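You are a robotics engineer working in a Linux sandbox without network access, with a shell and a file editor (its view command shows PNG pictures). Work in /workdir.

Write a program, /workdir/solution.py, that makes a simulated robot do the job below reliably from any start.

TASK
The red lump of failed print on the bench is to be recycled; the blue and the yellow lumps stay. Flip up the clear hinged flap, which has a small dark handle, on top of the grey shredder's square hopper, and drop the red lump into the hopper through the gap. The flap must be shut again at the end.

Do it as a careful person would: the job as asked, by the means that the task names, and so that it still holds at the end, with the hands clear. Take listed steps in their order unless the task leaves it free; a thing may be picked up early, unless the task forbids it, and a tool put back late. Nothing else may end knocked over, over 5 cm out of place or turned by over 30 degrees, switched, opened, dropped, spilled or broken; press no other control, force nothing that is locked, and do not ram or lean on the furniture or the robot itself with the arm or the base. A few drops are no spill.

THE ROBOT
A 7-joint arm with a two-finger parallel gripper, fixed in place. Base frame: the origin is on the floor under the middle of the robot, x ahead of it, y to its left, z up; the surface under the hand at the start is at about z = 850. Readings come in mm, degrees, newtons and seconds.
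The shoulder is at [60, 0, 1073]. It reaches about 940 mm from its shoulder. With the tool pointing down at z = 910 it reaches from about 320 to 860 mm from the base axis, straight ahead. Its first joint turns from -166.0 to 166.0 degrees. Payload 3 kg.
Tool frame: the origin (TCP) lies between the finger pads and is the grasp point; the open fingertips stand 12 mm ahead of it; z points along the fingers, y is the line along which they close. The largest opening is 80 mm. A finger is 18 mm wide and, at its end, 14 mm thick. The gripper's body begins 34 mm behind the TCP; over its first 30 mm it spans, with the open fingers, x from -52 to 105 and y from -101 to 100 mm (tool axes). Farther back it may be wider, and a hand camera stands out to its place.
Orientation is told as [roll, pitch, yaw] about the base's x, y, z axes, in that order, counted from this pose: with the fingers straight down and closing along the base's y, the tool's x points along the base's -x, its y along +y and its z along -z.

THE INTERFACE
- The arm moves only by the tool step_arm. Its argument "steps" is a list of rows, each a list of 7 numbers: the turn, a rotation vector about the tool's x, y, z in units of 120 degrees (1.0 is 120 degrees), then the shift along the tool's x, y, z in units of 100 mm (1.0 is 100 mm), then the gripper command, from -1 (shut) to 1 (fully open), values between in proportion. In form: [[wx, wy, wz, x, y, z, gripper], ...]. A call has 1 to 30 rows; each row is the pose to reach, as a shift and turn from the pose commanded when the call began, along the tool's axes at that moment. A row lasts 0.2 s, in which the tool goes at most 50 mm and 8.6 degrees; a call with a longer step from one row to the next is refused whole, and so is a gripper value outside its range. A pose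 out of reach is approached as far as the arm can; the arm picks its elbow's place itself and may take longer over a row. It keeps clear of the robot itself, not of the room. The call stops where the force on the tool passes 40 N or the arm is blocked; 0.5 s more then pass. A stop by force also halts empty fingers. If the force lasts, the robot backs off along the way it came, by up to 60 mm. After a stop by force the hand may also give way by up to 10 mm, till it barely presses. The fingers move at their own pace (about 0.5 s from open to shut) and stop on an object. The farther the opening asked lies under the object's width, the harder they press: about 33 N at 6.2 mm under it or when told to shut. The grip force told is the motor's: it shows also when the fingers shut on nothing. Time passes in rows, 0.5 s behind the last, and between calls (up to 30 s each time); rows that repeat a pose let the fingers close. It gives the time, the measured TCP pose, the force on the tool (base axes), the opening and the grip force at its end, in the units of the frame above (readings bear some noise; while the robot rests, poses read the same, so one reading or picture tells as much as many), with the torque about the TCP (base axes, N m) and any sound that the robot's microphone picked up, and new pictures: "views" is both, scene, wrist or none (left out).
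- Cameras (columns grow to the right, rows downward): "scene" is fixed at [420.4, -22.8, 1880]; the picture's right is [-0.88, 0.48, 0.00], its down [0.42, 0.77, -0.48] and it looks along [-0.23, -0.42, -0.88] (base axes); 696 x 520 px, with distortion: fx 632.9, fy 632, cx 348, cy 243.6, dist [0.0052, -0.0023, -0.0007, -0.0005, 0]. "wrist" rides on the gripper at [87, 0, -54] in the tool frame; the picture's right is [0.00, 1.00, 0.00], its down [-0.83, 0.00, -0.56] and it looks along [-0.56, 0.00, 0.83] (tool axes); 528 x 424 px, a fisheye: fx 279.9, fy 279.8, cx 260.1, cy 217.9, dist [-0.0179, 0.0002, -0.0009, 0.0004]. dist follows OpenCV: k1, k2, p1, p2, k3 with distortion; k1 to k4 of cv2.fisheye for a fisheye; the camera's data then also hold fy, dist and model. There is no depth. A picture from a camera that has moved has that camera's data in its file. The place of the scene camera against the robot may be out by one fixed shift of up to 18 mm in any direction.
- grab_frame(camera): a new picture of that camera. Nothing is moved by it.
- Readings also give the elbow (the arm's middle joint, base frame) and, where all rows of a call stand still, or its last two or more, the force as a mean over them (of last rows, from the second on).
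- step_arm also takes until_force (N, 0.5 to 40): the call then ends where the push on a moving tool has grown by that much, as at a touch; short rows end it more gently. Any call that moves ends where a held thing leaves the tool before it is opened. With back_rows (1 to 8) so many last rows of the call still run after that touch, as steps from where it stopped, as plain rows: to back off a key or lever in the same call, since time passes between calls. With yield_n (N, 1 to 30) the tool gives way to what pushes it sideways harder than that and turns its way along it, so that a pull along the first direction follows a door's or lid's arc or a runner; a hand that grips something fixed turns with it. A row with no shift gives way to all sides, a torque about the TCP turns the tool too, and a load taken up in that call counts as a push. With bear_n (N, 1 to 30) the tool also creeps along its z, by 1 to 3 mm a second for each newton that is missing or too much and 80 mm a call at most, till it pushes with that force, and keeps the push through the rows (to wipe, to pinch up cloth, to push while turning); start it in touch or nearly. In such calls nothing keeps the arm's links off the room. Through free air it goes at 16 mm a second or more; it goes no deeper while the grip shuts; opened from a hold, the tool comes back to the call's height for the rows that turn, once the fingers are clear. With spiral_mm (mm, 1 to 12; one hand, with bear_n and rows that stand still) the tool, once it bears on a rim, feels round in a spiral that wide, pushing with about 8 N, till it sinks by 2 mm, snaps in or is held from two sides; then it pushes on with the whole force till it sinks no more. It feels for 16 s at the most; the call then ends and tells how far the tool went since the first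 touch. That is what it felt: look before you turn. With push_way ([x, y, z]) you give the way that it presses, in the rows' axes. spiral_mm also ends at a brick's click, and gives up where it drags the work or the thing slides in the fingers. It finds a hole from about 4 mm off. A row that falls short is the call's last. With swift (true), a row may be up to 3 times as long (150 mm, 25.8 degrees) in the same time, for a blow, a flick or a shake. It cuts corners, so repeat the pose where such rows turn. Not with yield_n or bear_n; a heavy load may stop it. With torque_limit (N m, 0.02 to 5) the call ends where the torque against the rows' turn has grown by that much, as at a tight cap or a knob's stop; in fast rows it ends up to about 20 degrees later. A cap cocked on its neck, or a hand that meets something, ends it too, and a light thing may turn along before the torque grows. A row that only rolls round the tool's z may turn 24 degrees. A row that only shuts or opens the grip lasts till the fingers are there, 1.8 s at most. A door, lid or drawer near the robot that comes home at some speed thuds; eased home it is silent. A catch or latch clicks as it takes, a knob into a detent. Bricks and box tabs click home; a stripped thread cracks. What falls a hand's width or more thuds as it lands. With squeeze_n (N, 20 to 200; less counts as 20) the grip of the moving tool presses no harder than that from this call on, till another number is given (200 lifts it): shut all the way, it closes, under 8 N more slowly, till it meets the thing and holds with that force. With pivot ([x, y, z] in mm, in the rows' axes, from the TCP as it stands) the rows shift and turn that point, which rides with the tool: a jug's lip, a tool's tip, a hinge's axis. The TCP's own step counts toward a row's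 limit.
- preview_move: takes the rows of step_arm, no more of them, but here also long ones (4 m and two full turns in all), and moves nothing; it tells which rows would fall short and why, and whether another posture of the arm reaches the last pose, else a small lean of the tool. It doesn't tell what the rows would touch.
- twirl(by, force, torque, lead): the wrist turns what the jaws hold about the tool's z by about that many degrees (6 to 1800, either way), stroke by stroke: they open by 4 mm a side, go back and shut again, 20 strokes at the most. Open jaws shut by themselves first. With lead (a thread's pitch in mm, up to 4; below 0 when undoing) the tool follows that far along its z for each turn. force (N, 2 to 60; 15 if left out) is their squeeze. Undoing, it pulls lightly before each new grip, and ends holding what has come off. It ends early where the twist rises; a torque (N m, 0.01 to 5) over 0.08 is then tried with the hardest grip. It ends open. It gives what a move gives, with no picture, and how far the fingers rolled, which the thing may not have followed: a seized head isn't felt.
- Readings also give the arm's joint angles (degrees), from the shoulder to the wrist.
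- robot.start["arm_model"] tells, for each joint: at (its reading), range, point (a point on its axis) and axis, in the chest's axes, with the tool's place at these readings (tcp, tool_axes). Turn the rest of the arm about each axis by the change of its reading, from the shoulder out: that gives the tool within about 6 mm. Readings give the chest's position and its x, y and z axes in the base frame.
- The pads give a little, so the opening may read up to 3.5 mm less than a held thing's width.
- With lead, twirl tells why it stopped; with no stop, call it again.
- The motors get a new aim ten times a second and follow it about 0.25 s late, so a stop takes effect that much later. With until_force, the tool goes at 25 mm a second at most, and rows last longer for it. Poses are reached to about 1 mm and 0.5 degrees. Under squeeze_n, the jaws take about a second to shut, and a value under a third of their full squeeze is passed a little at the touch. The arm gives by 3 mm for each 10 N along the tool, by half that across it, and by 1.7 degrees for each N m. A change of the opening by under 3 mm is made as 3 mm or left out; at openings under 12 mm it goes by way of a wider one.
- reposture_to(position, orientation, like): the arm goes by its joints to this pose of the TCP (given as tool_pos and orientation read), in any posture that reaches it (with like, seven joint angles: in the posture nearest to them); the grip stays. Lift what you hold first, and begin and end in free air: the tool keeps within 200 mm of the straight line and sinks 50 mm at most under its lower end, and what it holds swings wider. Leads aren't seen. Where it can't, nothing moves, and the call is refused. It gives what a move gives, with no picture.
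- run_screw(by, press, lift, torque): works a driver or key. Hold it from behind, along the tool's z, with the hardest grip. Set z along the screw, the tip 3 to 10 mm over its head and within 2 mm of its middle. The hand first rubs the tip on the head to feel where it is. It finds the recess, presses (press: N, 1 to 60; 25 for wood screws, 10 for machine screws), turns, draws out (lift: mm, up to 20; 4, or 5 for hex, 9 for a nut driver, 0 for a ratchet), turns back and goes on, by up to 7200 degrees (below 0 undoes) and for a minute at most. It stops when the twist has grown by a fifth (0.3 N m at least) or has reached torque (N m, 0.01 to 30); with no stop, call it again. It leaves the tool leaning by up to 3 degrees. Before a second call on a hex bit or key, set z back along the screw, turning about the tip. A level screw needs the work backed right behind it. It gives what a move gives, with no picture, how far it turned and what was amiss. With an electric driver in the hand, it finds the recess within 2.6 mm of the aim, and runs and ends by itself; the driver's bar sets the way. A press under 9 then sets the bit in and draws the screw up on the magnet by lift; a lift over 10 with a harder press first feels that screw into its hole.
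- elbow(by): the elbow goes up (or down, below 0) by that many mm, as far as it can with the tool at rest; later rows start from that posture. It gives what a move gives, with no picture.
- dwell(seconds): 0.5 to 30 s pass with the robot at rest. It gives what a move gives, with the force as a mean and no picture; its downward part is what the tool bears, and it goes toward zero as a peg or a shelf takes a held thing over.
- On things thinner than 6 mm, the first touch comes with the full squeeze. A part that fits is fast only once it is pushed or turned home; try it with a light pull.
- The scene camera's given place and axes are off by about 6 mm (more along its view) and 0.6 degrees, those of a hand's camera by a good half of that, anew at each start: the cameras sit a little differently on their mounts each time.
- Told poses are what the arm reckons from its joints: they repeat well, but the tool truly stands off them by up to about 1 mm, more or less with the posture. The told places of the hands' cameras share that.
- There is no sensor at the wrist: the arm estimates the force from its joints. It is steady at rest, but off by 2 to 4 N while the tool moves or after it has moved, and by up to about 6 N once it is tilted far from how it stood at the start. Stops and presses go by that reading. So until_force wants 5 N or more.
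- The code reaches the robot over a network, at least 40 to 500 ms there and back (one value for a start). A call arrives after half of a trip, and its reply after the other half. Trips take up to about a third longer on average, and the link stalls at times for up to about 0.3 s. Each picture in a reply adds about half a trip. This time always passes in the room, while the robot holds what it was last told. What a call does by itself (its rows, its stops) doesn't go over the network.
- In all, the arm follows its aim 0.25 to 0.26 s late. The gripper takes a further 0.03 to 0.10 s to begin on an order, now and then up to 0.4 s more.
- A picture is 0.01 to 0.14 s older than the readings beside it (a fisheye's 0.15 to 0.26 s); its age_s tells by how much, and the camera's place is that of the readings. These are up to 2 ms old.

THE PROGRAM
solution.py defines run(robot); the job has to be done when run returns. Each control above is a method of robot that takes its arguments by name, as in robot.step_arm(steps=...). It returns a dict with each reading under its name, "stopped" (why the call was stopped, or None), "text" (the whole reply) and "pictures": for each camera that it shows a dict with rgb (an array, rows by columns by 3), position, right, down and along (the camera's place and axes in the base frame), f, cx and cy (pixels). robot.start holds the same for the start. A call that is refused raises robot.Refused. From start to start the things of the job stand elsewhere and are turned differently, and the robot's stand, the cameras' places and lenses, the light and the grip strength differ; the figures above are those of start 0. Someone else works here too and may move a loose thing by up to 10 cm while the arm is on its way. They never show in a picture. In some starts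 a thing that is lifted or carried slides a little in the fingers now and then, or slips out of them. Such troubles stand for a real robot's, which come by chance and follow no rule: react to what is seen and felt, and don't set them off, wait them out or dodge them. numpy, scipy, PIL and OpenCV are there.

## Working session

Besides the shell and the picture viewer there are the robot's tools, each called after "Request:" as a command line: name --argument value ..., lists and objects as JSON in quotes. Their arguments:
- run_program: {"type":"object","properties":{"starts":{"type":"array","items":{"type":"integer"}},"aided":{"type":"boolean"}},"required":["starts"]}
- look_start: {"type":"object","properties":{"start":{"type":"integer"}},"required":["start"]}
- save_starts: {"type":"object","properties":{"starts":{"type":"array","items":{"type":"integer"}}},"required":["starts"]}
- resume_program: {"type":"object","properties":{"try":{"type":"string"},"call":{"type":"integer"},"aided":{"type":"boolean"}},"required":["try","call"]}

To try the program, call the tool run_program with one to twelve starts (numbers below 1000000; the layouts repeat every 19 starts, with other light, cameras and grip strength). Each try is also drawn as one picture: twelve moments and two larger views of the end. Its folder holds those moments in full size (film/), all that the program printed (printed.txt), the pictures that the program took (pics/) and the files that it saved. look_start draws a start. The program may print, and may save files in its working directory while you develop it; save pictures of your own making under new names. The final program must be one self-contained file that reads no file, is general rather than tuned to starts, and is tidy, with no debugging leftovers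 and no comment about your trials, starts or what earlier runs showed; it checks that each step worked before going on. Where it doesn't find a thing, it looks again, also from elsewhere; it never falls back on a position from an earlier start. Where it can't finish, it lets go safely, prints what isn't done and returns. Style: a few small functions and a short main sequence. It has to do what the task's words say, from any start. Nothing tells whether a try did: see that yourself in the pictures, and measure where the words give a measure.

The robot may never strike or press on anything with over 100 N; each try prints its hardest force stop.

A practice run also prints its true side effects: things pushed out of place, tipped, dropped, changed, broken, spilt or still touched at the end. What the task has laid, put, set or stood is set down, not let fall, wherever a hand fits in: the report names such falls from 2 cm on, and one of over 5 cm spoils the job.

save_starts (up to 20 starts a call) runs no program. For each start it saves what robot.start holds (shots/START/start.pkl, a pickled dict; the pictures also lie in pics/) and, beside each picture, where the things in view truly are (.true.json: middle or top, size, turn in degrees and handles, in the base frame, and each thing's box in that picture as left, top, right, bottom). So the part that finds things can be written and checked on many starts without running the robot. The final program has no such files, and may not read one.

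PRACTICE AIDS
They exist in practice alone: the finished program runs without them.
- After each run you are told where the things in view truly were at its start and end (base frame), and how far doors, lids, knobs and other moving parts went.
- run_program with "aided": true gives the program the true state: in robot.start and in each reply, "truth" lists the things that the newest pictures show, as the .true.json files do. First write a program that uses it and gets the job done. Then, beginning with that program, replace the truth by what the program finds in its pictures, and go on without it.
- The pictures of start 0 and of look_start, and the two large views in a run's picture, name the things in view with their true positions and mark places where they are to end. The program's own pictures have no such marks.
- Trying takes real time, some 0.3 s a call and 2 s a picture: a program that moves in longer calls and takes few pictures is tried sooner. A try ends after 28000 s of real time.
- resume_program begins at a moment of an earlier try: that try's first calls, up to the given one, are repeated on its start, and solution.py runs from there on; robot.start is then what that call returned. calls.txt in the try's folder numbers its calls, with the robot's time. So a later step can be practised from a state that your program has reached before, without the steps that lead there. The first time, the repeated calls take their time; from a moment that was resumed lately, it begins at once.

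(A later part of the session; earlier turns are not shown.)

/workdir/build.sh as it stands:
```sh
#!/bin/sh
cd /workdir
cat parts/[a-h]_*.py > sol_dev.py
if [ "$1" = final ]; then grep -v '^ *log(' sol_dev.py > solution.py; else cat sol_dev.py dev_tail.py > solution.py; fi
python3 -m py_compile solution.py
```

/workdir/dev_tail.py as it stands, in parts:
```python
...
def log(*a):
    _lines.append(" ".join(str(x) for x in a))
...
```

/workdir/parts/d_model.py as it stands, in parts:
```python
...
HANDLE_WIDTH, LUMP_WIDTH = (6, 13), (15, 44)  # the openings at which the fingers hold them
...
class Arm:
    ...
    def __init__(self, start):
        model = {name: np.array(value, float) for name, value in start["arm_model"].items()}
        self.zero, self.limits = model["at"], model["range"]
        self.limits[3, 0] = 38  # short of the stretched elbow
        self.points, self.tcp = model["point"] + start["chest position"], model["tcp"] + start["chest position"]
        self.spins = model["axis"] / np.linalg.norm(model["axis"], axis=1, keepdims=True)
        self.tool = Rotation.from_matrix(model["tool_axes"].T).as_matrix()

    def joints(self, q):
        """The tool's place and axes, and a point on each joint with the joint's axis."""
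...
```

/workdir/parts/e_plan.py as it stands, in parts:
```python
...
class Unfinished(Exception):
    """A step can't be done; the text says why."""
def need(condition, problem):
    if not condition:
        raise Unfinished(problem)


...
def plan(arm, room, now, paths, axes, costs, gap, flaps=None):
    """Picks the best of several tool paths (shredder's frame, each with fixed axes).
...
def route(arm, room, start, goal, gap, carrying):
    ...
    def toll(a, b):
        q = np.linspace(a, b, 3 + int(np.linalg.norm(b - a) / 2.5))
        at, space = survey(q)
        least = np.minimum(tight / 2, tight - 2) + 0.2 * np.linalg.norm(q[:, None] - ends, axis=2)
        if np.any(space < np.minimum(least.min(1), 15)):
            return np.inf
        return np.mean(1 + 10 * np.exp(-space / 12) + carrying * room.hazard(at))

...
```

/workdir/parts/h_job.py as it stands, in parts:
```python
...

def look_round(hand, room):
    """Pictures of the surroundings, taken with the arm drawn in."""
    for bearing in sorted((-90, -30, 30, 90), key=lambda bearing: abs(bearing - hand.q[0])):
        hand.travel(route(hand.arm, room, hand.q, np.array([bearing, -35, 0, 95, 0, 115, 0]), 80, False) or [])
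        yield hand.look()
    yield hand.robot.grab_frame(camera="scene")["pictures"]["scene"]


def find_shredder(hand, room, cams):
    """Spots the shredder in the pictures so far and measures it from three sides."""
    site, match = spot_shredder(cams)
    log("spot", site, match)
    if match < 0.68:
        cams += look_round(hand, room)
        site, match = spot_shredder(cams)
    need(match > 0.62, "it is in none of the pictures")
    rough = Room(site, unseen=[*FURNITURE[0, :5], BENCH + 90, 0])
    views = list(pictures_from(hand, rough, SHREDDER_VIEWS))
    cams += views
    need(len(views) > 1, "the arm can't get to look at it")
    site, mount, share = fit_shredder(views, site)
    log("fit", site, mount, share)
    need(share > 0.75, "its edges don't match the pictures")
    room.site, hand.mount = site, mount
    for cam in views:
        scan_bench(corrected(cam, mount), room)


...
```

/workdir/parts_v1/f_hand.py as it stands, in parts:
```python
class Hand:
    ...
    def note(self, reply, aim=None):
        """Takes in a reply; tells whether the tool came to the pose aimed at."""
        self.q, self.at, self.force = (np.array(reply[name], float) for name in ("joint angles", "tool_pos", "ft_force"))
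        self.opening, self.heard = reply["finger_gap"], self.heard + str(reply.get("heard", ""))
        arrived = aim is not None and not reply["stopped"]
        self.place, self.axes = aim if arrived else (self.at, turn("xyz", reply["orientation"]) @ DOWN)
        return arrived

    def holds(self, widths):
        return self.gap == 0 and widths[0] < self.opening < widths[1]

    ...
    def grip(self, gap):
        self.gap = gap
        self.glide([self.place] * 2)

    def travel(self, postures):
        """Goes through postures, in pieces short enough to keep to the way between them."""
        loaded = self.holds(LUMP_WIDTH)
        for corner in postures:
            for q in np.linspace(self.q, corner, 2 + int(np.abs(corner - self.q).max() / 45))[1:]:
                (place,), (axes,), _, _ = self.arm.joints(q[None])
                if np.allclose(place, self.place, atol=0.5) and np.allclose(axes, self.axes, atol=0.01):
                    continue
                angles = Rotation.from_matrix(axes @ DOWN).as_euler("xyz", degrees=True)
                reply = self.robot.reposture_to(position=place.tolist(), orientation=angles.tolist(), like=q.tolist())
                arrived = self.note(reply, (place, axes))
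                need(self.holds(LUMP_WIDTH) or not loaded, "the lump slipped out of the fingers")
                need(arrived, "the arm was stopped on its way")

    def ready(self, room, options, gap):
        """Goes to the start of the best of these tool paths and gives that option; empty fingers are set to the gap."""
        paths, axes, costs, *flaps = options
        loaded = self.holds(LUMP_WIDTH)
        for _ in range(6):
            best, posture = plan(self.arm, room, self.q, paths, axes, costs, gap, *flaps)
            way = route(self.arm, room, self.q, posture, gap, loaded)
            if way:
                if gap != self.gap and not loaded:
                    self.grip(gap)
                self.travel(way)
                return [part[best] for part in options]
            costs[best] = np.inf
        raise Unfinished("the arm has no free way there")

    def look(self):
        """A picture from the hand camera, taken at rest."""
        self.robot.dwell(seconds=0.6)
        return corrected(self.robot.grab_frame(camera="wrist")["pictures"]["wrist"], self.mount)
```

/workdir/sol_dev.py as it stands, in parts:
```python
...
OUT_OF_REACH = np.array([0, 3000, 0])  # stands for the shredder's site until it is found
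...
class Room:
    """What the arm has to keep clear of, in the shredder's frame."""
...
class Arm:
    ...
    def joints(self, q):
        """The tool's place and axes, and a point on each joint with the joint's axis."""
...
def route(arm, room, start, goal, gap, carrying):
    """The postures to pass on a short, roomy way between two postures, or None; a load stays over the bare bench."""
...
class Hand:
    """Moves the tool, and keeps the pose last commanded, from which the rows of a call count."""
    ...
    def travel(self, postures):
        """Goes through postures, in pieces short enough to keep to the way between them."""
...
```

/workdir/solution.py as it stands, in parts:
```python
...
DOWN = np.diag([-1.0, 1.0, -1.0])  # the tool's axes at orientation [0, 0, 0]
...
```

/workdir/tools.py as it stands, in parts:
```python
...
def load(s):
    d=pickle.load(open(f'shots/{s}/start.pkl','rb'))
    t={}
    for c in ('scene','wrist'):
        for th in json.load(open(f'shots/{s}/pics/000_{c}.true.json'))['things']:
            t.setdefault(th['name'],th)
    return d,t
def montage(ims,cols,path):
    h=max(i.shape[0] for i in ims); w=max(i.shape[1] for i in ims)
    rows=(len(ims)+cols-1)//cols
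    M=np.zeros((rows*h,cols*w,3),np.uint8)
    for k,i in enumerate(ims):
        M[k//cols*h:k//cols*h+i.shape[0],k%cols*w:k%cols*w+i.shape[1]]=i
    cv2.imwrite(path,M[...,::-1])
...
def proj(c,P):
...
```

Request:
run_program --starts '[19,24,22,23,29,31]' --aided true

```text
start 19: the program ran to its end; ended at 35 s after 28 calls; force stops 0; side effects: none; picture: runs/028_start19/film.png
truly, at the start (base frame, mm): failed print middle [511.0, -287.0, 863.0], turned 126.0 degrees; shredder hopper top [250.0, -450.0, 1015.0], turned 180.0 degrees; shredder lid middle [250.0, -446.0, 1101.0], turned to -0.0 degrees (shut 0.0, open 100.0); front shredder rotor middle [250.0, -424.0, 995.0], turned to 0.0 degrees (shut 0.0, open 360.0); rear shredder rotor middle [250.0, -476.0, 995.0], turned to 0.0 degrees (shut 0.0, open 360.0); plastic shredder power switch middle [372.0, -365.0, 975.0], turned to 7.0 degrees (shut -7.0, open 7.0); flake jar middle [60.0, -290.0, 893.0], turned 180.0 degrees
truly, at the end (base frame, mm): failed print middle [511.0, -287.0, 863.0], turned 126.0 degrees; shredder lid middle [250.0, -446.0, 1101.0], turned to -0.0 degrees (shut 0.0, open 100.0); plastic shredder power switch middle [372.0, -365.0, 975.0], turned to 7.0 degrees (shut -7.0, open 7.0); rear shredder rotor middle [250.0, -476.0, 995.0], turned to 0.0 degrees (shut 0.0, open 360.0); plastic shredder run button middle [422.0, -367.0, 980.0], slid to -0.0 (shut 0.0, open 3.0); flake cup middle [250.0, -450.0, 891.0], turned 180.0 degrees; failed print middle [401.0, -300.0, 863.0], turned -40.0 degrees
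truly, parts that move: shredder lid turns from 0 (shut) to 100 (open) degrees: -0 at the start, -0 to -0 on the way, -0 at the end; front shredder rotor turns from 0 (shut) to 360 (open) degrees: 0 at the start, 0 to 0 on the way, 0 at the end; rear shredder rotor turns from 0 (shut) to 360 (open) degrees: 0 at the start, 0 to 0 on the way, 0 at the end; plastic shredder power switch turns from -7 (shut) to 7 (open) degrees: 7 at the start, 7 to 7 on the way, 7 at the end; plastic shredder run button slides from 0 (shut) to 3 (open) mm: -0 at the start, -0 to -0 on the way, -0 at the end

start 24: the program ran to its end; ended at 36 s after 24 calls; force stops 0; side effects: none; picture: runs/028_start24/film.png
truly, at the start (base frame, mm): failed print middle [45.0, 727.0, 863.0], turned -107.0 degrees
truly, at the end (base frame, mm): failed print middle [45.0, 727.0, 863.0], turned -107.0 degrees; shredder lid middle [174.0, 739.0, 1101.0], turned to -0.0 degrees (shut 0.0, open 100.0); plastic shredder power switch middle [30.0, 768.0, 975.0], turned to 7.0 degrees (shut -7.0, open 7.0); rear shredder rotor middle [195.0, 761.0, 995.0], turned to 0.0 degrees (shut 0.0, open 360.0); plastic shredder run button middle [-4.0, 805.0, 980.0], slid to -0.0 (shut 0.0, open 3.0); flake cup middle [177.0, 742.0, 891.0], turned -45.0 degrees
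truly, parts that move: shredder lid turns from 0 (shut) to 100 (open) degrees: -0 at the start, -0 to -0 on the way, -0 at the end; plastic shredder power switch turns from -7 (shut) to 7 (open) degrees: 7 at the start, 7 to 7 on the way, 7 at the end; front shredder rotor turns from 0 (shut) to 360 (open) degrees: 0 at the start, 0 to 0 on the way, 0 at the end; plastic shredder run button slides from 0 (shut) to 3 (open) mm: -0 at the start, -0 to -0 on the way, -0 at the end; rear shredder rotor turns from 0 (shut) to 360 (open) degrees: 0 at the start, 0 to 0 on the way, 0 at the end

start 22: the program ran to its end; ended at 12 s after 6 calls; force stops 0; side effects: none; picture: runs/028_start22/film.png
truly, at the start (base frame, mm): failed print middle [632.0, 404.0, 863.0], turned 61.0 degrees; shredder hopper top [350.0, 600.0, 1015.0], turned 0.0 degrees; shredder lid middle [350.0, 596.0, 1101.0], turned to -0.0 degrees (shut 0.0, open 100.0); plastic shredder run button middle [178.0, 517.0, 980.0], slid to -0.0 (shut 0.0, open 3.0)
truly, at the end (base frame, mm): failed print middle [632.0, 404.0, 863.0], turned 61.0 degrees; shredder hopper top [350.0, 600.0, 1015.0], turned 0.0 degrees; shredder lid middle [350.0, 596.0, 1101.0], turned to -0.0 degrees (shut 0.0, open 100.0)
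truly, parts that move: shredder lid turns from 0 (shut) to 100 (open) degrees: -0 at the start, -0 to -0 on the way, -0 at the end; plastic shredder run button slides from 0 (shut) to 3 (open) mm: -0 at the start, -0 to -0 on the way, -0 at the end; plastic shredder power switch turns from -7 (shut) to 7 (open) degrees: 7 at the start, 7 to 7 on the way, 7 at the end
Not done: finding the shredder, and so the whole job (it found no way there; nothing moved).

start 23: the program ran to its end; ended at 43 s after 32 calls; force stops 0; side effects: none; picture: runs/028_start23/film.png
truly, at the start (base frame, mm): failed print middle [192.0, -239.0, 863.0], turned -76.0 degrees; shredder lid middle [527.0, -174.0, 1101.0], turned to -0.0 degrees (shut 0.0, open 100.0)
truly, at the end (base frame, mm): failed print middle [192.0, -239.0, 863.0], turned -76.0 degrees; shredder lid middle [527.0, -174.0, 1101.0], turned to -0.0 degrees (shut 0.0, open 100.0); front shredder rotor middle [512.0, -158.0, 995.0], turned to 0.0 degrees (shut 0.0, open 360.0); plastic shredder power switch middle [556.0, -30.0, 975.0], turned to 7.0 degrees (shut -7.0, open 7.0); rear shredder rotor middle [549.0, -195.0, 995.0], turned to 0.0 degrees (shut 0.0, open 360.0); plastic shredder run button middle [593.0, 4.0, 980.0], slid to -0.0 (shut 0.0, open 3.0); failed print middle [426.0, -69.0, 863.0], turned 5.0 degrees; flake cup middle [530.0, -177.0, 891.0], turned -135.0 degrees; failed print middle [419.0, 9.0, 863.0], turned 55.0 degrees
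truly, parts that move: shredder lid turns from 0 (shut) to 100 (open) degrees: -0 at the start, -0 to -0 on the way, -0 at the end; front shredder rotor turns from 0 (shut) to 360 (open) degrees: 0 at the start, 0 to 0 on the way, 0 at the end; rear shredder rotor turns from 0 (shut) to 360 (open) degrees: 0 at the start, 0 to 0 on the way, 0 at the end; plastic shredder power switch turns from -7 (shut) to 7 (open) degrees: 7 at the start, 7 to 7 on the way, 7 at the end; plastic shredder run button slides from 0 (shut) to 3 (open) mm: -0 at the start, -0 to -0 on the way, -0 at the end

start 29: the program ran to its end; ended at 26 s after 22 calls; force stops 0; side effects: none; picture: runs/028_start29/film.png
truly, at the start (base frame, mm): failed print middle [345.0, 597.0, 863.0], turned 49.0 degrees; shredder hopper top [106.0, 672.0, 1015.0], turned 45.0 degrees
truly, at the end (base frame, mm): failed print middle [345.0, 597.0, 863.0], turned 49.0 degrees; shredder lid middle [109.0, 669.0, 1101.0], turned to -0.0 degrees (shut 0.0, open 100.0); front shredder rotor middle [124.0, 653.0, 995.0], turned to 0.0 degrees (shut 0.0, open 360.0); plastic shredder power switch middle [80.0, 525.0, 975.0], turned to 7.0 degrees (shut -7.0, open 7.0); rear shredder rotor middle [88.0, 690.0, 995.0], turned to 0.0 degrees (shut 0.0, open 360.0); plastic shredder run button middle [43.0, 491.0, 980.0], slid to -0.0 (shut 0.0, open 3.0); failed print middle [215.0, 569.0, 863.0], turned -175.0 degrees; flake cup middle [106.0, 672.0, 891.0], turned 45.0 degrees; failed print middle [222.0, 491.0, 863.0], turned -125.0 degrees
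truly, parts that move: shredder lid turns from 0 (shut) to 100 (open) degrees: -0 at the start, -0 to -0 on the way, -0 at the end; front shredder rotor turns from 0 (shut) to 360 (open) degrees: 0 at the start, 0 to 0 on the way, 0 at the end; plastic shredder power switch turns from -7 (shut) to 7 (open) degrees: 7 at the start, 7 to 7 on the way, 7 at the end; plastic shredder run button slides from 0 (shut) to 3 (open) mm: -0 at the start, -0 to -0 on the way, -0 at the end; rear shredder rotor turns from 0 (shut) to 360 (open) degrees: 0 at the start, 0 to 0 on the way, 0 at the end

start 31: the program ran to its end; ended at 22 s after 18 calls; force stops 0; side effects: none; picture: runs/028_start31/film.png
truly, at the start (base frame, mm): failed print middle [360.0, 579.0, 863.0], turned -48.0 degrees; shredder hopper top [601.0, 459.0, 1015.0], turned -45.0 degrees; shredder lid middle [598.0, 456.0, 1101.0], turned to -0.0 degrees (shut 0.0, open 100.0)
truly, at the end (base frame, mm): failed print middle [360.0, 579.0, 863.0], turned -48.0 degrees; shredder lid middle [598.0, 456.0, 1101.0], turned to -0.0 degrees (shut 0.0, open 100.0); plastic shredder power switch middle [454.0, 485.0, 975.0], turned to 7.0 degrees (shut -7.0, open 7.0); rear shredder rotor middle [620.0, 478.0, 995.0], turned to 0.0 degrees (shut 0.0, open 360.0); plastic shredder run button middle [421.0, 522.0, 980.0], slid to -0.0 (shut 0.0, open 3.0); flake cup middle [601.0, 459.0, 891.0], turned -45.0 degrees
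truly, parts that move: shredder lid turns from 0 (shut) to 100 (open) degrees: -0 at the start, -0 to -0 on the way, -0 at the end; plastic shredder power switch turns from -7 (shut) to 7 (open) degrees: 7 at the start, 7 to 7 on the way, 7 at the end; plastic shredder run button slides from 0 (shut) to 3 (open) mm: -0 at the start, -0 to -0 on the way, -0 at the end; front shredder rotor turns from 0 (shut) to 360 (open) degrees: 0 at the start, 0 to 0 on the way, 0 at the end; rear shredder rotor turns from 0 (shut) to 360 (open) degrees: 0 at the start, 0 to 0 on the way, 0 at the end
```

```bash
cd /workdir && for d in runs/028_*; do echo $d; grep -E "^spot|^fit|RETRY|REFUSED" $d/log.txt | cut -c1-150; done
```

```text
runs/028_start19
spot [-902. -270.   15.] 0.39999999999999997
  REFUSED reposture_to it found no way there; nothing moved
RETRY finding the shredder, and so the whole job it found no way there; nothing moved
spot [ 254.2 -449.6  178.3] 0.8351254681848098
fit [ 249.4 -450.5  179.8] [ 1.2 -0.5  3.9 -0.   0.1  0.1] 0.9473684210526315
runs/028_start22
spot [-902. -270.   15.] 0.39999999999999997
  REFUSED reposture_to it found no way there; nothing moved
RETRY finding the shredder, and so the whole job it found no way there; nothing moved
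spot [-902. -270.   15.] 0.39999999999999997
  REFUSED reposture_to it found no way there; nothing moved
RETRY finding the shredder, and so the whole job it found no way there; nothing moved
spot [-902. -270.   15.] 0.39999999999999997
  REFUSED reposture_to it found no way there; nothing moved
RETRY finding the shredder, and so the whole job it found no way there; nothing moved
runs/028_start23
spot [-902. -270.   15.] 0.39999999999999997
fit [ 529.5 -176.2  224.9] [ 2.9  0.8  1.9 -0.2  0.3  0.2] 0.9385964912280702
runs/028_start24
spot [-902. -270.   15.] 0.39999999999999997
  REFUSED reposture_to it found no way there; nothing moved
RETRY finding the shredder, and so the whole job it found no way there; nothing moved
spot [165.  750.4 315.3] 0.7718464668419798
fit [177.3 742.8 314.7] [-1.7  1.3  7.4 -0.3  0.2  0.2] 0.9298245614035088
runs/028_start29
spot [-902. -270.   15.] 0.39999999999999997
  REFUSED reposture_to it found no way there; nothing moved
RETRY finding the shredder, and so the whole job it found no way there; nothing moved
spot [103.9 664.5  42.1] 0.6764274481424867
  REFUSED reposture_to it found no way there; nothing moved
RETRY finding the shredder, and so the whole job it found no way there; nothing moved
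spot [104.1 664.3  41.5] 0.7236912706181451
fit [105.4 672.4  45.3] [ 1.7 -0.2  5.6 -0.   0.2  0.2] 0.956140350877193
runs/028_start31
spot [-902. -270.   15.] 0.39999999999999997
  REFUSED reposture_to it found no way there; nothing moved
RETRY finding the shredder, and so the whole job it found no way there; nothing moved
spot [592.2 450.  315.5] 0.7569044149352013
fit [601.5 459.  314.6] [ 4.1  0.  -2.6 -0.5 -0.1 -0.1] 0.9736842105263158
```

```bash
cd /workdir && for d in runs/028_start22 runs/028_start19 runs/028_start29 runs/028_start31 runs/028_start23; do echo $d; head -22 $d/log.txt | cut -c1-130; head -12 $d/calls.txt | cut -c1-260; done
```

```text
runs/028_start22
spot [-902. -270.   15.] 0.39999999999999997
route 11 22 3 140
   1 repo 3.3 [210.8, 388.7, 1404.7] F [-0.8, -1.5, 0.9] gap 80.0 0.0  [-0.0] 
   2 repo 5.3 [123.3, 344.4, 1429.8] F [1.1, -0.4, -0.5] gap 80.0 0.0   
  REFUSED reposture_to it found no way there; nothing moved
RETRY finding the shredder, and so the whole job it found no way there; nothing moved
spot [-902. -270.   15.] 0.39999999999999997
route 11 15 3 80
   3 repo 9.1 [203.8, 344.0, 1429.3] F [0.3, -0.7, 2.3] gap 80.0 0.1  [-0.0] 
  REFUSED reposture_to it found no way there; nothing moved
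RETRY finding the shredder, and so the whole job it found no way there; nothing moved
spot [-902. -270.   15.] 0.39999999999999997
route 12 5 2 56
  REFUSED reposture_to it found no way there; nothing moved
RETRY finding the shredder, and so the whole job it found no way there; nothing moved
1 3.3 s reposture_to
2 5.3 s reposture_to
3 9.1 s reposture_to
runs/028_start19
spot [-902. -270.   15.] 0.39999999999999997
route 13 1 2 98
   1 repo 3.7 [76.0, -341.2, 1387.0] F [1.0, -0.9, 1.2] gap 79.9 0.0  [-0.0] 
   2 repo 5.5 [59.8, -283.3, 1443.9] F [1.9, 1.9, 0.1] gap 79.9 0.1  [-0.0] 
route 11 1 2 76
   5 repo 8.4 [201.5, -245.3, 1443.7] F [1.0, 1.1, 1.5] gap 79.9 0.1  [-0.0] 
   6 repo 10.0 [305.9, -141.7, 1443.9] F [1.2, -1.6, 1.1] gap 79.9 0.1   
route 11 1 2 73
   9 repo 12.9 [344.1, 0.0, 1443.7] F [1.4, -0.9, 1.7] gap 79.9 0.2   
   10 repo 14.5 [305.5, 141.6, 1443.8] F [2.3, 0.1, 0.2] gap 79.9 0.1   
route 11 1 2 81
   13 repo 17.4 [201.7, 245.7, 1444.3] F [1.7, 1.0, 2.9] gap 79.9 0.0   
  REFUSED reposture_to it found no way there; nothing moved
RETRY finding the shredder, and so the whole job it found no way there; nothing moved
spot [ 254.2 -449.6  178.3] 0.8351254681848098
route 22 1 2 156
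   14 repo 19.9 [384.4, 123.2, 1387.4] F [1.0, 0.3, 1.0] gap 79.9 0.0   
   15 repo 21.8 [441.3, -117.0, 1321.7] F [0.8, 1.4, 0.5] gap 79.9 0.1  [-0.0] 
   16 repo 23.7 [316.3, -355.1, 1249.2] F [1.2, 2.2, 1.4] gap 79.9 0.0  [-0.0] 
route 24 1 2 120
   19 repo 26.6 [288.0, -355.1, 1253.4] F [0.3, 0.2, 1.0] gap 79.9 0.1  [-0.0] 
   20 repo 28.2 [261.4, -354.3, 1253.6] F [2.3, -0.3, 0.0] gap 79.9 0.1  [-0.0] 
1 3.7 s reposture_to
2 5.5 s reposture_to
3 6.6 s dwell
4 6.7 s grab_frame
5 8.4 s reposture_to
6 10.0 s reposture_to
7 11.2 s dwell
8 11.3 s grab_frame
9 12.9 s reposture_to
10 14.5 s reposture_to
11 15.7 s dwell
12 15.8 s grab_frame
runs/028_start29
spot [-902. -270.   15.] 0.39999999999999997
route 12 1 2 61
   1 repo 3.8 [305.4, 141.4, 1443.7] F [-0.1, -0.4, 0.4] gap 79.9 0.2   
route 11 1 2 80
   4 repo 6.9 [201.4, 245.8, 1443.7] F [0.6, -0.3, 1.2] gap 79.9 0.0   
  REFUSED reposture_to it found no way there; nothing moved
RETRY finding the shredder, and so the whole job it found no way there; nothing moved
spot [103.9 664.5  42.1] 0.6764274481424867
route 12 1 2 38
   5 repo 8.8 [306.0, 141.1, 1444.5] F [-0.9, -1.7, 0.0] gap 79.9 0.0   
route 11 1 2 80
   8 repo 11.8 [201.9, 245.0, 1444.5] F [-0.4, -0.2, 0.7] gap 79.9 0.1   
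  REFUSED reposture_to it found no way there; nothing moved
RETRY finding the shredder, and so the whole job it found no way there; nothing moved
spot [104.1 664.3  41.5] 0.7236912706181451
route 22 1 2 64
   9 repo 14.0 [123.3, 552.3, 1249.2] F [-0.2, -0.3, -0.3] gap 79.9 0.0  [-0.0] 
route 25 1 2 125
   12 repo 17.1 [143.7, 572.4, 1252.1] F [0.4, 0.3, 0.5] gap 79.9 0.0  [-0.0] 
   13 repo 18.8 [163.6, 589.5, 1252.1] F [0.2, -0.6, -0.1] gap 79.9 0.2  [-0.0] 
   14 repo 20.5 [183.2, 604.3, 1249.1] F [-0.3, -0.7, 0.3] gap 79.9 0.0  [-0.0] 
route 25 1 2 63
1 3.8 s reposture_to
2 5.0 s dwell
3 5.2 s grab_frame
4 6.9 s reposture_to
5 8.8 s reposture_to
6 10.0 s dwell
7 10.2 s grab_frame
8 11.8 s reposture_to
9 14.0 s reposture_to
10 15.3 s dwell
11 15.4 s grab_frame
12 17.1 s reposture_to
runs/028_start31
spot [-902. -270.   15.] 0.39999999999999997
route 12 1 2 56
   1 repo 3.6 [305.6, 141.5, 1444.5] F [-0.5, -0.4, -0.5] gap 79.9 0.0   
route 11 1 2 80
   4 repo 6.7 [201.0, 245.4, 1444.1] F [-0.1, -1.2, -1.1] gap 79.9 0.0   
  REFUSED reposture_to it found no way there; nothing moved
RETRY finding the shredder, and so the whole job it found no way there; nothing moved
spot [592.2 450.  315.5] 0.7569044149352013
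route 22 1 2 85
   5 repo 8.5 [341.4, 355.9, 1372.3] F [0.8, -0.2, -1.6] gap 79.9 0.1  [-0.0] 
   6 repo 10.0 [481.9, 422.1, 1250.4] F [-0.4, 0.3, -0.8] gap 79.9 0.0  [-0.0] 
route 26 1 2 124
   9 repo 13.1 [501.3, 404.0, 1248.6] F [-0.5, -0.7, -1.4] gap 79.9 0.0  [-0.0] 
   10 repo 14.8 [519.9, 386.3, 1248.5] F [0.4, -0.6, -0.7] gap 79.9 0.1  [-0.0] 
   11 repo 16.6 [537.9, 367.1, 1249.3] F [0.2, 0.2, -0.1] gap 79.9 0.1  [-0.0] 
route 26 1 2 68
   14 repo 19.5 [508.8, 366.3, 1271.9] F [0.0, 0.5, -0.1] gap 79.9 0.0  [-0.0] 
   15 repo 21.0 [479.5, 363.6, 1292.3] F [1.6, -0.7, -1.8] gap 79.9 0.1  [-0.0] 
fit [601.5 459.  314.6] [ 4.1  0.  -2.6 -0.5 -0.1 -0.1] 0.9736842105263158
1 3.6 s reposture_to
2 4.8 s dwell
3 5.0 s grab_frame
4 6.7 s reposture_to
5 8.5 s reposture_to
6 10.0 s reposture_to
7 11.2 s dwell
8 11.3 s grab_frame
9 13.1 s reposture_to
10 14.8 s reposture_to
11 16.6 s reposture_to
12 17.8 s dwell
runs/028_start23
spot [-902. -270.   15.] 0.39999999999999997
route 12 1 2 43
   1 repo 3.2 [305.2, 141.1, 1444.3] F [-0.1, 0.3, 0.1] gap 80.0 0.0   
route 11 1 2 72
   4 repo 6.2 [343.2, -0.1, 1444.0] F [-0.8, 0.1, -1.5] gap 80.0 0.1  [-0.0] 
   5 repo 7.8 [304.9, -142.3, 1443.9] F [-1.6, -0.8, -0.1] gap 80.0 0.1  [-0.0] 
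route 10 5 2 142
   8 repo 11.2 [338.8, 49.1, 1444.6] F [-1.2, 0.3, 0.3] gap 80.0 0.1   
   9 repo 13.1 [242.1, 217.2, 1444.2] F [-0.6, 0.0, -0.9] gap 80.0 0.0   
   10 repo 15.0 [59.0, 283.2, 1443.9] F [-0.5, 0.7, -1.2] gap 80.0 0.1   
route 11 5 2 207
   13 repo 18.4 [260.0, 201.0, 1443.7] F [-0.7, 0.5, -1.2] gap 80.0 0.1   
   14 repo 20.4 [343.6, 0.6, 1443.9] F [-0.9, 0.5, -2.0] gap 80.0 0.0  [-0.0] 
   15 repo 22.5 [260.2, -200.1, 1444.1] F [-0.6, 0.6, -0.1] gap 80.0 0.1  [-0.0] 
   16 repo 24.6 [59.3, -283.0, 1444.4] F [-0.1, 0.1, -0.4] gap 80.0 0.1   
route 26 1 2 127
   20 repo 28.9 [316.4, -284.3, 1357.3] F [-0.7, 0.5, -0.8] gap 80.0 0.0  [-0.0] 
   21 repo 30.8 [507.3, -63.1, 1249.6] F [-0.6, -0.4, -0.2] gap 80.0 0.1  [-0.0] 
route 23 1 2 124
   24 repo 33.9 [489.3, -82.8, 1250.5] F [-0.7, 0.5, -0.3] gap 80.0 0.0  [-0.0] 
   25 repo 35.5 [469.6, -101.7, 1251.1] F [-0.5, 0.4, -0.9] gap 80.0 0.1  [-0.0] 
   26 repo 37.2 [450.7, -118.4, 1250.1] F [-0.1, 0.0, -0.6] gap 80.0 0.0  [-0.0] 
1 3.2 s reposture_to
2 4.4 s dwell
3 4.5 s grab_frame
4 6.2 s reposture_to
5 7.8 s reposture_to
6 9.1 s dwell
7 9.2 s grab_frame
8 11.2 s reposture_to
9 13.1 s reposture_to
10 15.0 s reposture_to
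11 16.2 s dwell
12 16.3 s grab_frame
```

```bash
cd /workdir && cat t_pole2.py exp_mast.py | head -90; ls -t pics | head -20; ls runs/028_start23/pics runs/028_start19/pics
```

```text
from tools import *
import sol_dev as D, glob, pickle
cams=[]
for s in sorted(int(p.split('/')[1]) for p in glob.glob('shots/*')):
    d,t=load(s)
    for n,c in d['pictures'].items(): cams.append(('%d%s'%(s,n[0]),c))
for f in glob.glob('runs/*/calls.pkl'):
    try: calls=pickle.load(open(f,'rb'))
    except Exception: continue
    for call in calls:
        r=call[-1]
        if isinstance(r,dict):
            for n,c in (r.get('pictures') or {}).items(): cams.append((f[5:18]+n[0],c))
zs=np.arange(900,1900,50.); P=np.c_[0*zs-160,0*zs+175,zs]; best=[]
for name,c in cams:
    d=(P-c['position'])@np.array([c['right'],c['down'],c['along']]).T
    px=proj(c,P); h,w=c['rgb'].shape[:2]
    ok=(d[:,2]>0.3*np.hypot(d[:,0],d[:,1]))&(px[:,0]>0)&(px[:,0]<w)&(px[:,1]>0)&(px[:,1]<h*(0.85 if c['model']=='fisheye' else 1))
    if ok.any(): best.append((zs[ok].max(),name,c))
best.sort(key=lambda b:-b[0]); print([(b[0],b[1]) for b in best[:12]])
ims=[]
for z,name,c in best[:6]:
    im=c['rgb'].copy()
    for zz,p in zip(zs[::2],proj(c,P[::2])):
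        if zz<=z and np.abs(p).max()<2000: cv2.putText(im,'%d'%zz,tuple(p.astype(int)),0,0.4,(0,255,0),1)
    cv2.putText(im,name,(5,415),0,0.6,(255,255,0),2); ims.append(cv2.resize(im,(528,400)))
montage(ims,3,'pics/pole.png')
def run(robot):
    hand, room = Hand(robot), Room(np.array([318, 530, 45.0]))
    target = np.array([-150, 280, 1420.0])
    for eyes in (grid((-330, -280), (-60, 0, 40), (1300, 1350, 1400)), grid((-100, 0), (-100, -50, 0), (1280, 1350))):
        paths, axes = [], []
        for eye in eyes:
            d = (target - eye) / np.linalg.norm(target - eye)
            for roll in range(0, 360, 30):
                R = Rotation.align_vectors([d], [[-0.5, 0, 0.866]])[0].as_matrix() @ Rotation.from_rotvec(np.radians(roll) * np.array([-0.5, 0, 0.866])).as_matrix()
                paths.append([eye - R @ CAMERA]); axes.append(R)
        hand.ready(room, (np.array(paths), np.array(axes), np.zeros(len(axes))), 80)
        hand.look()
hop.png
pole.png
tight.png
shelf.png
zoom.png
zoom2.png
wrist12.png
wrist0.png
scene18.png
scene12.png
scene6.png
scene0.png
runs/028_start19/pics:
000_scene.json
000_scene.png
000_wrist.json
000_wrist.png
005_wrist.json
005_wrist.png
010_wrist.json
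010_wrist.png
014_wrist.json
014_wrist.png
023_wrist.json
023_wrist.png
029_wrist.json
029_wrist.png
034_wrist.json
034_wrist.png

runs/028_start23/pics:
000_scene.json
000_scene.png
000_wrist.json
000_wrist.png
003_wrist.json
003_wrist.png
008_wrist.json
008_wrist.png
014_wrist.json
014_wrist.png
022_wrist.json
022_wrist.png
023_scene.json
023_scene.png
028_wrist.json
028_wrist.png
034_wrist.json
034_wrist.png
039_wrist.json
039_wrist.png
```

```bash
cd /workdir && python3 - <<'E'
from tools import *
import os
ims=[]
for L in range(19):
    best=None
    for s in sorted(int(x) for x in os.listdir('shots')):
        if s%19!=L: continue
        d,t=load(s); c=d['pictures']['scene']
        zs=np.arange(600,1700,50.); P=np.c_[0*zs-160,0*zs+175,zs]; px=proj(c,P); h,w=c['rgb'].shape[:2]
        dd=(P-c['position'])@np.array(c['along'])
        ok=(dd>0)&(px[:,0]>0)&(px[:,0]<w)&(px[:,1]>0)&(px[:,1]<h)
        if best is None or ok.sum()>best[0]: best=(ok.sum(),s,c,px[ok])
    n,s,c,px=best; im=c['rgb'].copy()
    for p in px: cv2.circle(im,tuple(p.astype(int)),4,(0,255,0),-1)
    cv2.putText(im,'%d (%d)'%(L,s),(5,40),0,1.4,(255,255,0),3); ims.append(cv2.resize(im,(320,240)))
montage(ims,5,'pics/masts.png')
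E
```

```text
(no output)
```

View /workdir/pics/masts.png

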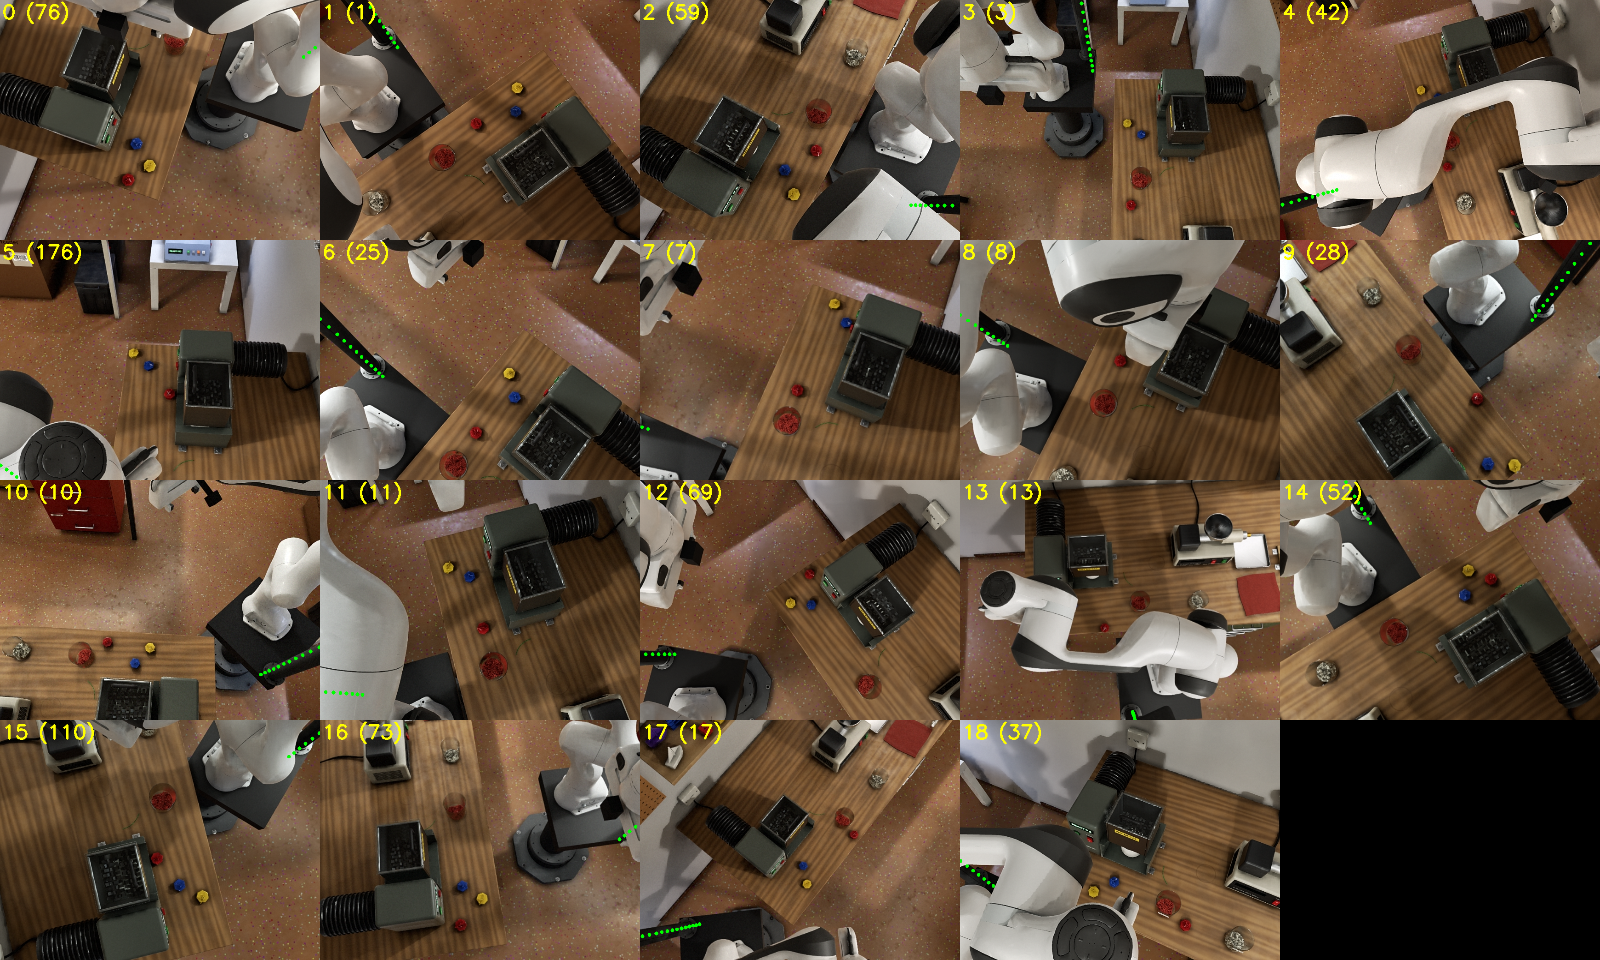

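```bash
cd /workdir && cp dev_tail_plain.py dev_tail.py && cat >> dev_tail.py <<'E'

def _run(robot):
    hand, room = Hand(robot), Room(OUT_OF_REACH)
    post = lambda b: np.array([b, -35, 0, 95, 0, 115, 0.0])
    hand.travel(route(hand.arm, room, hand.q, post(50), 80, False))
    at, ax, _, _ = hand.arm.joints(np.array([post(b) for b in range(55, 125, 5)]))
    steps = [[*(Rotation.from_matrix(hand.axes.T @ a).as_rotvec(degrees=True) / 120), *((p - hand.place) @ hand.axes / 100), 1] for p, a in zip(at, ax)]
    log("PREVIEW", robot.preview_move(steps=np.array(steps).tolist())["text"])
    for b in range(60, 125, 5):
        try:
            hand.travel([post(b)]); log("BEARING", b, hand.q)
        except robot.Refused as e:
            log("BEARING", b, "refused"); break
E
./build.sh
```

```text
(no output)
```

Request:
run_program --starts '[19,23,31]' --aided true

```text
start 19: the program ran to its end; ended at 11 s after 10 calls; force stops 0; side effects: none; picture: runs/029_start19/film.png
truly, at the start (base frame, mm): failed print middle [511.0, -287.0, 863.0], turned 126.0 degrees; shredder hopper top [250.0, -450.0, 1015.0], turned 180.0 degrees; shredder lid middle [250.0, -446.0, 1101.0], turned to -0.0 degrees (shut 0.0, open 100.0); front shredder rotor middle [250.0, -424.0, 995.0], turned to 0.0 degrees (shut 0.0, open 360.0); rear shredder rotor middle [250.0, -476.0, 995.0], turned to 0.0 degrees (shut 0.0, open 360.0); plastic shredder power switch middle [372.0, -365.0, 975.0], turned to 7.0 degrees (shut -7.0, open 7.0); flake jar middle [60.0, -290.0, 893.0], turned 180.0 degrees
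truly, at the end (base frame, mm): failed print middle [511.0, -287.0, 863.0], turned 126.0 degrees
truly, parts that move: shredder lid turns from 0 (shut) to 100 (open) degrees: -0 at the start, -0 to -0 on the way, -0 at the end; front shredder rotor turns from 0 (shut) to 360 (open) degrees: 0 at the start, 0 to 0 on the way, 0 at the end; rear shredder rotor turns from 0 (shut) to 360 (open) degrees: 0 at the start, 0 to 0 on the way, 0 at the end; plastic shredder power switch turns from -7 (shut) to 7 (open) degrees: 7 at the start, 7 to 7 on the way, 7 at the end; plastic shredder run button slides from 0 (shut) to 3 (open) mm: -0 at the start, -0 to -0 on the way, -0 at the end

start 23: the program ran to its end; ended at 11 s after 12 calls; force stops 0; side effects: none; picture: runs/029_start23/film.png
truly, at the start (base frame, mm): failed print middle [192.0, -239.0, 863.0], turned -76.0 degrees; shredder lid middle [527.0, -174.0, 1101.0], turned to -0.0 degrees (shut 0.0, open 100.0)
truly, at the end (base frame, mm): 
truly, parts that move: shredder lid turns from 0 (shut) to 100 (open) degrees: -0 at the start, -0 to -0 on the way, -0 at the end

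start 31: the program ran to its end; ended at 8 s after 9 calls; force stops 0; side effects: none; picture: runs/029_start31/film.png
truly, at the start (base frame, mm): failed print middle [360.0, 579.0, 863.0], turned -48.0 degrees; shredder hopper top [601.0, 459.0, 1015.0], turned -45.0 degrees; shredder lid middle [598.0, 456.0, 1101.0], turned to -0.0 degrees (shut 0.0, open 100.0)
truly, at the end (base frame, mm): failed print middle [360.0, 579.0, 863.0], turned -48.0 degrees; shredder hopper top [601.0, 459.0, 1015.0], turned -45.0 degrees
truly, parts that move: shredder lid turns from 0 (shut) to 100 (open) degrees: -0 at the start, -0 to -0 on the way, -0 at the end
```

```bash
cd /workdir && for d in runs/029_*; do echo $d; grep -vE "^ +[0-9]+ repo|^route" $d/log.txt | cut -c1-400; done
```

```text
runs/029_start19
PREVIEW would fall short: row 11, 12, 13, 14 (row 11: the arm would meet the robot's body; short by 11.0 mm and 2.0 degrees; no clear posture reaches the last pose from here)
BEARING 60 [ 57.6 -35.    1.2  95.1   0.7 114.9  -1. ]
BEARING 65 [ 62.7 -35.1   1.1  95.1   0.7 115.   -1. ]
BEARING 70 [ 67.2 -35.    1.3  95.    0.9 115.   -1.2]
BEARING 75 [ 72.1 -35.    1.4  95.    0.9 115.1  -1.4]
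BEARING 80 [ 76.9 -35.    1.5  95.    1.  115.   -1.4]
  REFUSED reposture_to it found no way there; nothing moved
BEARING 85 refused
runs/029_start23
PREVIEW would fall short: row 11, 12, 13, 14 (row 11: the arm would meet the robot's body; short by 22.0 mm and 4.0 degrees; no clear posture reaches the last pose from here)
BEARING 60 [ 57.5 -34.9   1.3  94.9   0.8 115.2  -1.2]
BEARING 65 [ 62.5 -34.9   1.2  94.9   0.8 115.1  -1. ]
BEARING 70 [ 67.5 -35.    1.2  95.    0.8 115.2  -1.1]
BEARING 75 [ 72.1 -35.    1.4  94.9   0.9 115.2  -1.1]
BEARING 80 [ 77.1 -34.9   1.4  94.9   0.9 115.1  -1.2]
BEARING 85 [ 87.7 -34.9  -1.1  94.9  -1.  115.1   1.3]
BEARING 90 [ 89.  -35.    0.5  94.9   0.3 115.1  -0.5]
BEARING 95 [ 90.3 -35.    2.2  94.9   1.6 115.1  -2.2]
BEARING 100 [ 96.1 -35.    1.8  94.9   1.3 115.1  -1.6]
  REFUSED reposture_to it found no way there; nothing moved
BEARING 105 refused
runs/029_start31
PREVIEW would fall short: row 11, 12, 13, 14 (row 11: the arm would meet the robot's body; short by 22.0 mm and 4.0 degrees; no clear posture reaches the last pose from here)
BEARING 60 [ 57.8 -34.9   1.   94.9   0.9 115.1  -1.1]
BEARING 65 [ 62.5 -35.    1.1  95.    0.9 115.1  -1. ]
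BEARING 70 [ 67.1 -35.    1.3  95.    1.  115.1  -1.1]
BEARING 75 [ 72.2 -35.    1.3  95.    1.  115.1  -1.2]
BEARING 80 [ 76.7 -35.    1.5  95.    1.1 115.1  -1.3]
BEARING 85 [ 88.  -35.   -1.4  95.   -1.1 115.1   1.2]
  REFUSED reposture_to it found no way there; nothing moved
BEARING 90 refused
```

```bash
cd /workdir && python3 - <<'E'
p='parts/f_hand.py'; s=open(p).read()
old=s[s.index("    def travel(self, postures):"):s.index("    def look(self):")]
new='''    def travel(self, postures):
        """Goes through postures, in pieces short enough to keep to the way; tells whether the robot took them all."""
        loaded = self.holds(LUMP_WIDTH)
        for corner in postures:
            for q in np.linspace(self.q, corner, 2 + int(np.abs(corner - self.q).max() / 45))[1:]:
                (place,), (axes,), _, _ = self.arm.joints(q[None])
                if np.allclose(place, self.place, atol=0.5) and np.allclose(axes, self.axes, atol=0.01):
                    continue
                angles = Rotation.from_matrix(axes @ DOWN).as_euler("xyz", degrees=True)
                try:
                    reply = self.robot.reposture_to(position=place.tolist(), orientation=angles.tolist(), like=q.tolist())
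                except self.robot.Refused:
                    self.arm.barred.append(q)
                    return False
                arrived = self.note(reply, (place, axes))
                need(self.holds(LUMP_WIDTH) or not loaded, "the lump slipped out of the fingers")
                need(arrived, "the arm was stopped on its way")
        return True

    def reach(self, room, posture, gap):
        """Goes to a posture, empty fingers set to the gap; tells whether there was a way."""
        loaded = self.holds(LUMP_WIDTH)
        for _ in range(4):
            way = route(self.arm, room, self.q, posture, gap, loaded)
            if not way:
                break
            if gap != self.gap and not loaded:
                self.grip(gap)
            if self.travel(way):
                return True
        return False

    def ready(self, room, options, gap):
        """Goes to the start of the best of these tool paths, and gives that option."""
        paths, axes, costs, *flaps = options
        for _ in range(6):
            best, posture = plan(self.arm, room, self.q, paths, axes, costs, gap, *flaps)
            if self.reach(room, posture, gap):
                return [part[best] for part in options]
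            costs[best] = np.inf
        raise Unfinished("the arm has no free way there")

'''
s=s.replace(old,new); open(p,'w').write(s)
p='parts/d_model.py'; s=open(p).read()
s=s.replace('''        self.tool = Rotation.from_matrix(model["tool_axes"].T).as_matrix()
''','''        self.tool = Rotation.from_matrix(model["tool_axes"].T).as_matrix()
        self.barred = []  # postures that the robot has refused
''')
open(p,'w').write(s)
p='parts/e_plan.py'; s=open(p).read()
s=s.replace('''        if np.any(space < np.minimum(least.min(1), 15)):
            return np.inf
''','''        barred = any(np.linalg.norm(q - posture, axis=1).min() < np.linalg.norm(start - posture) / 3 for posture in arm.barred)
        if barred or np.any(space < np.minimum(least.min(1), 15)):
            return np.inf
''')
s=s.replace("np.linalg.norm(q - posture, axis=1).min() < np.linalg.norm(start - posture) / 3 for","np.linalg.norm(q[1:] - posture, axis=1).min() < 10 for")
open(p,'w').write(s)
p='parts/h_job.py'; s=open(p).read()
old=s[s.index("def look_round(hand, room):"):s.index("def find_shredder")]
new='''def look_round(hand, room):
    """Pictures of the surroundings, taken with the arm drawn in."""
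    for bearing in sorted((-75, -30, 20, 65), key=lambda bearing: abs(bearing - hand.q[0])):
        if hand.reach(room, np.array([bearing, -35, 0, 95, 0, 115, 0]), 80):
            yield hand.look()
    yield hand.robot.grab_frame(camera="scene")["pictures"]["scene"]


'''
s=s.replace(old,new).replace('log("spot", site, match)\n    if match < 0.68:','if match < 0.68:').replace('    need(match > 0.62','    log("spot", site, match)\n    need(match > 0.62')
open(p,'w').write(s)
E
cp dev_tail_plain.py dev_tail.py; ./build.sh; grep -n barred solution.py; python3 -c "
print([1900+5+19*k for k in range(20)]); print([1900+10+19*k for k in range(20)])"; cat t_first.py
```

```text
270:        self.barred = []  # postures that the robot has refused
397:        barred = any(np.linalg.norm(q[1:] - posture, axis=1).min() < 10 for posture in arm.barred)
398:        if barred or np.any(space < np.minimum(least.min(1), 15)):
501:                    self.arm.barred.append(q)
[1905, 1924, 1943, 1962, 1981, 2000, 2019, 2038, 2057, 2076, 2095, 2114, 2133, 2152, 2171, 2190, 2209, 2228, 2247, 2266]
[1910, 1929, 1948, 1967, 1986, 2005, 2024, 2043, 2062, 2081, 2100, 2119, 2138, 2157, 2176, 2195, 2214, 2233, 2252, 2271]
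from tools import *
import sol_dev as D, glob, sys, os, time
from multiprocessing import Pool
np.set_printoptions(suppress=True,precision=0,linewidth=200)
def one(s):
    routes=[]; D.log=lambda *a: routes.append(a[1:])
    d,t=load(s); S=layout(s); arm=D.Arm(d); q=np.array(d['joint angles'])
    site,match=D.spot_shredder(list(d['pictures'].values()))
    err=site-S; err[2]=(err[2]+180)%360-180
    rough=D.Room(site,unseen=[*D.FURNITURE[0,:5],D.BENCH+90,0]); true=D.Room(S)
    t0=time.time(); paths,axes,costs=D.view_options(*D.SHREDDER_VIEWS[0]); w=None
    try:
        for k in range(6):
            i,g=D.plan(arm,rough,q,paths,axes,costs,80); w=D.route(arm,rough,q,g,80,False)
            if w: break
            costs[i]=np.inf
    except D.Unfinished as e: pass
    dt=time.time()-t0
    if not w: return True,'%d (%d) FAIL match %.2f err %s %s'%(s,s%19,match,err,routes)
    ww=[q,*w]; qq=np.vstack([np.linspace(a,b,40) for a,b in zip(ww,ww[1:])]); at,f,_,_=arm.joints(qq); a=D.to_site(S,at)
    sp=np.min([*true.hand_space(a,D.turn('z',-S[2])@f,80),arm.space(qq,true)],0)
    odd=match<0.72 or np.abs(err[:2]).max()>22 or abs(err[2])>7 or sp.min()<30 or len(routes)>1 or dt>4 or a[:,2].min()<1150
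    return odd,'%d (%d) match %.2f err %s routes %s start %.0f min %.0f zmin %.0f %.0fs q %s'%(s,s%19,match,err,routes,sp[0],sp.min(),a[:,2].min(),dt,ww if len(routes)>1 else '')
if __name__=='__main__':
    jobs=[int(x) for x in sys.argv[1:]] or sorted(int(p.split('/')[1]) for p in glob.glob('shots/*'))
    with Pool(os.cpu_count()) as p:
        res=p.map(one,jobs)
    for odd,r in res:
        if odd: print(r)
    print(len(res),'starts')
```

```bash
cd /workdir && python3 - <<'E'
p='parts/e_plan.py'; s=open(p).read()
s=s.replace('''        barred = any(np.linalg.norm(q[1:] - posture, axis=1).min() < 10 for posture in arm.barred)
''','''        barred = any(np.linalg.norm(q - posture, axis=1).min() < min(10, np.linalg.norm(start - posture) / 2)
                     for posture in arm.barred)
''')
open(p,'w').write(s)
E
./build.sh
```

```text
(no output)
```

Request:
save_starts --starts '[1905,1924,1943,1962,1981,2000,2019,2038,2057,2076,2095,2114,2133,2152,2171,2190,2209,2228,2247,2266]'

```text
shots/1905: start.pkl, pics/000_scene.true.json, pics/000_wrist.true.json
shots/1924: start.pkl, pics/000_scene.true.json, pics/000_wrist.true.json
shots/1943: start.pkl, pics/000_scene.true.json, pics/000_wrist.true.json
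shots/1962: start.pkl, pics/000_scene.true.json, pics/000_wrist.true.json
shots/1981: start.pkl, pics/000_scene.true.json, pics/000_wrist.true.json
shots/2000: start.pkl, pics/000_scene.true.json, pics/000_wrist.true.json
shots/2019: start.pkl, pics/000_scene.true.json, pics/000_wrist.true.json
shots/2038: start.pkl, pics/000_scene.true.json, pics/000_wrist.true.json
shots/2057: start.pkl, pics/000_scene.true.json, pics/000_wrist.true.json
shots/2076: start.pkl, pics/000_scene.true.json, pics/000_wrist.true.json
shots/2095: start.pkl, pics/000_scene.true.json, pics/000_wrist.true.json
shots/2114: start.pkl, pics/000_scene.true.json, pics/000_wrist.true.json
shots/2133: start.pkl, pics/000_scene.true.json, pics/000_wrist.true.json
shots/2152: start.pkl, pics/000_scene.true.json, pics/000_wrist.true.json
shots/2171: start.pkl, pics/000_scene.true.json, pics/000_wrist.true.json
shots/2190: start.pkl, pics/000_scene.true.json, pics/000_wrist.true.json
shots/2209: start.pkl, pics/000_scene.true.json, pics/000_wrist.true.json
shots/2228: start.pkl, pics/000_scene.true.json, pics/000_wrist.true.json
shots/2247: start.pkl, pics/000_scene.true.json, pics/000_wrist.true.json
shots/2266: start.pkl, pics/000_scene.true.json, pics/000_wrist.true.json
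```

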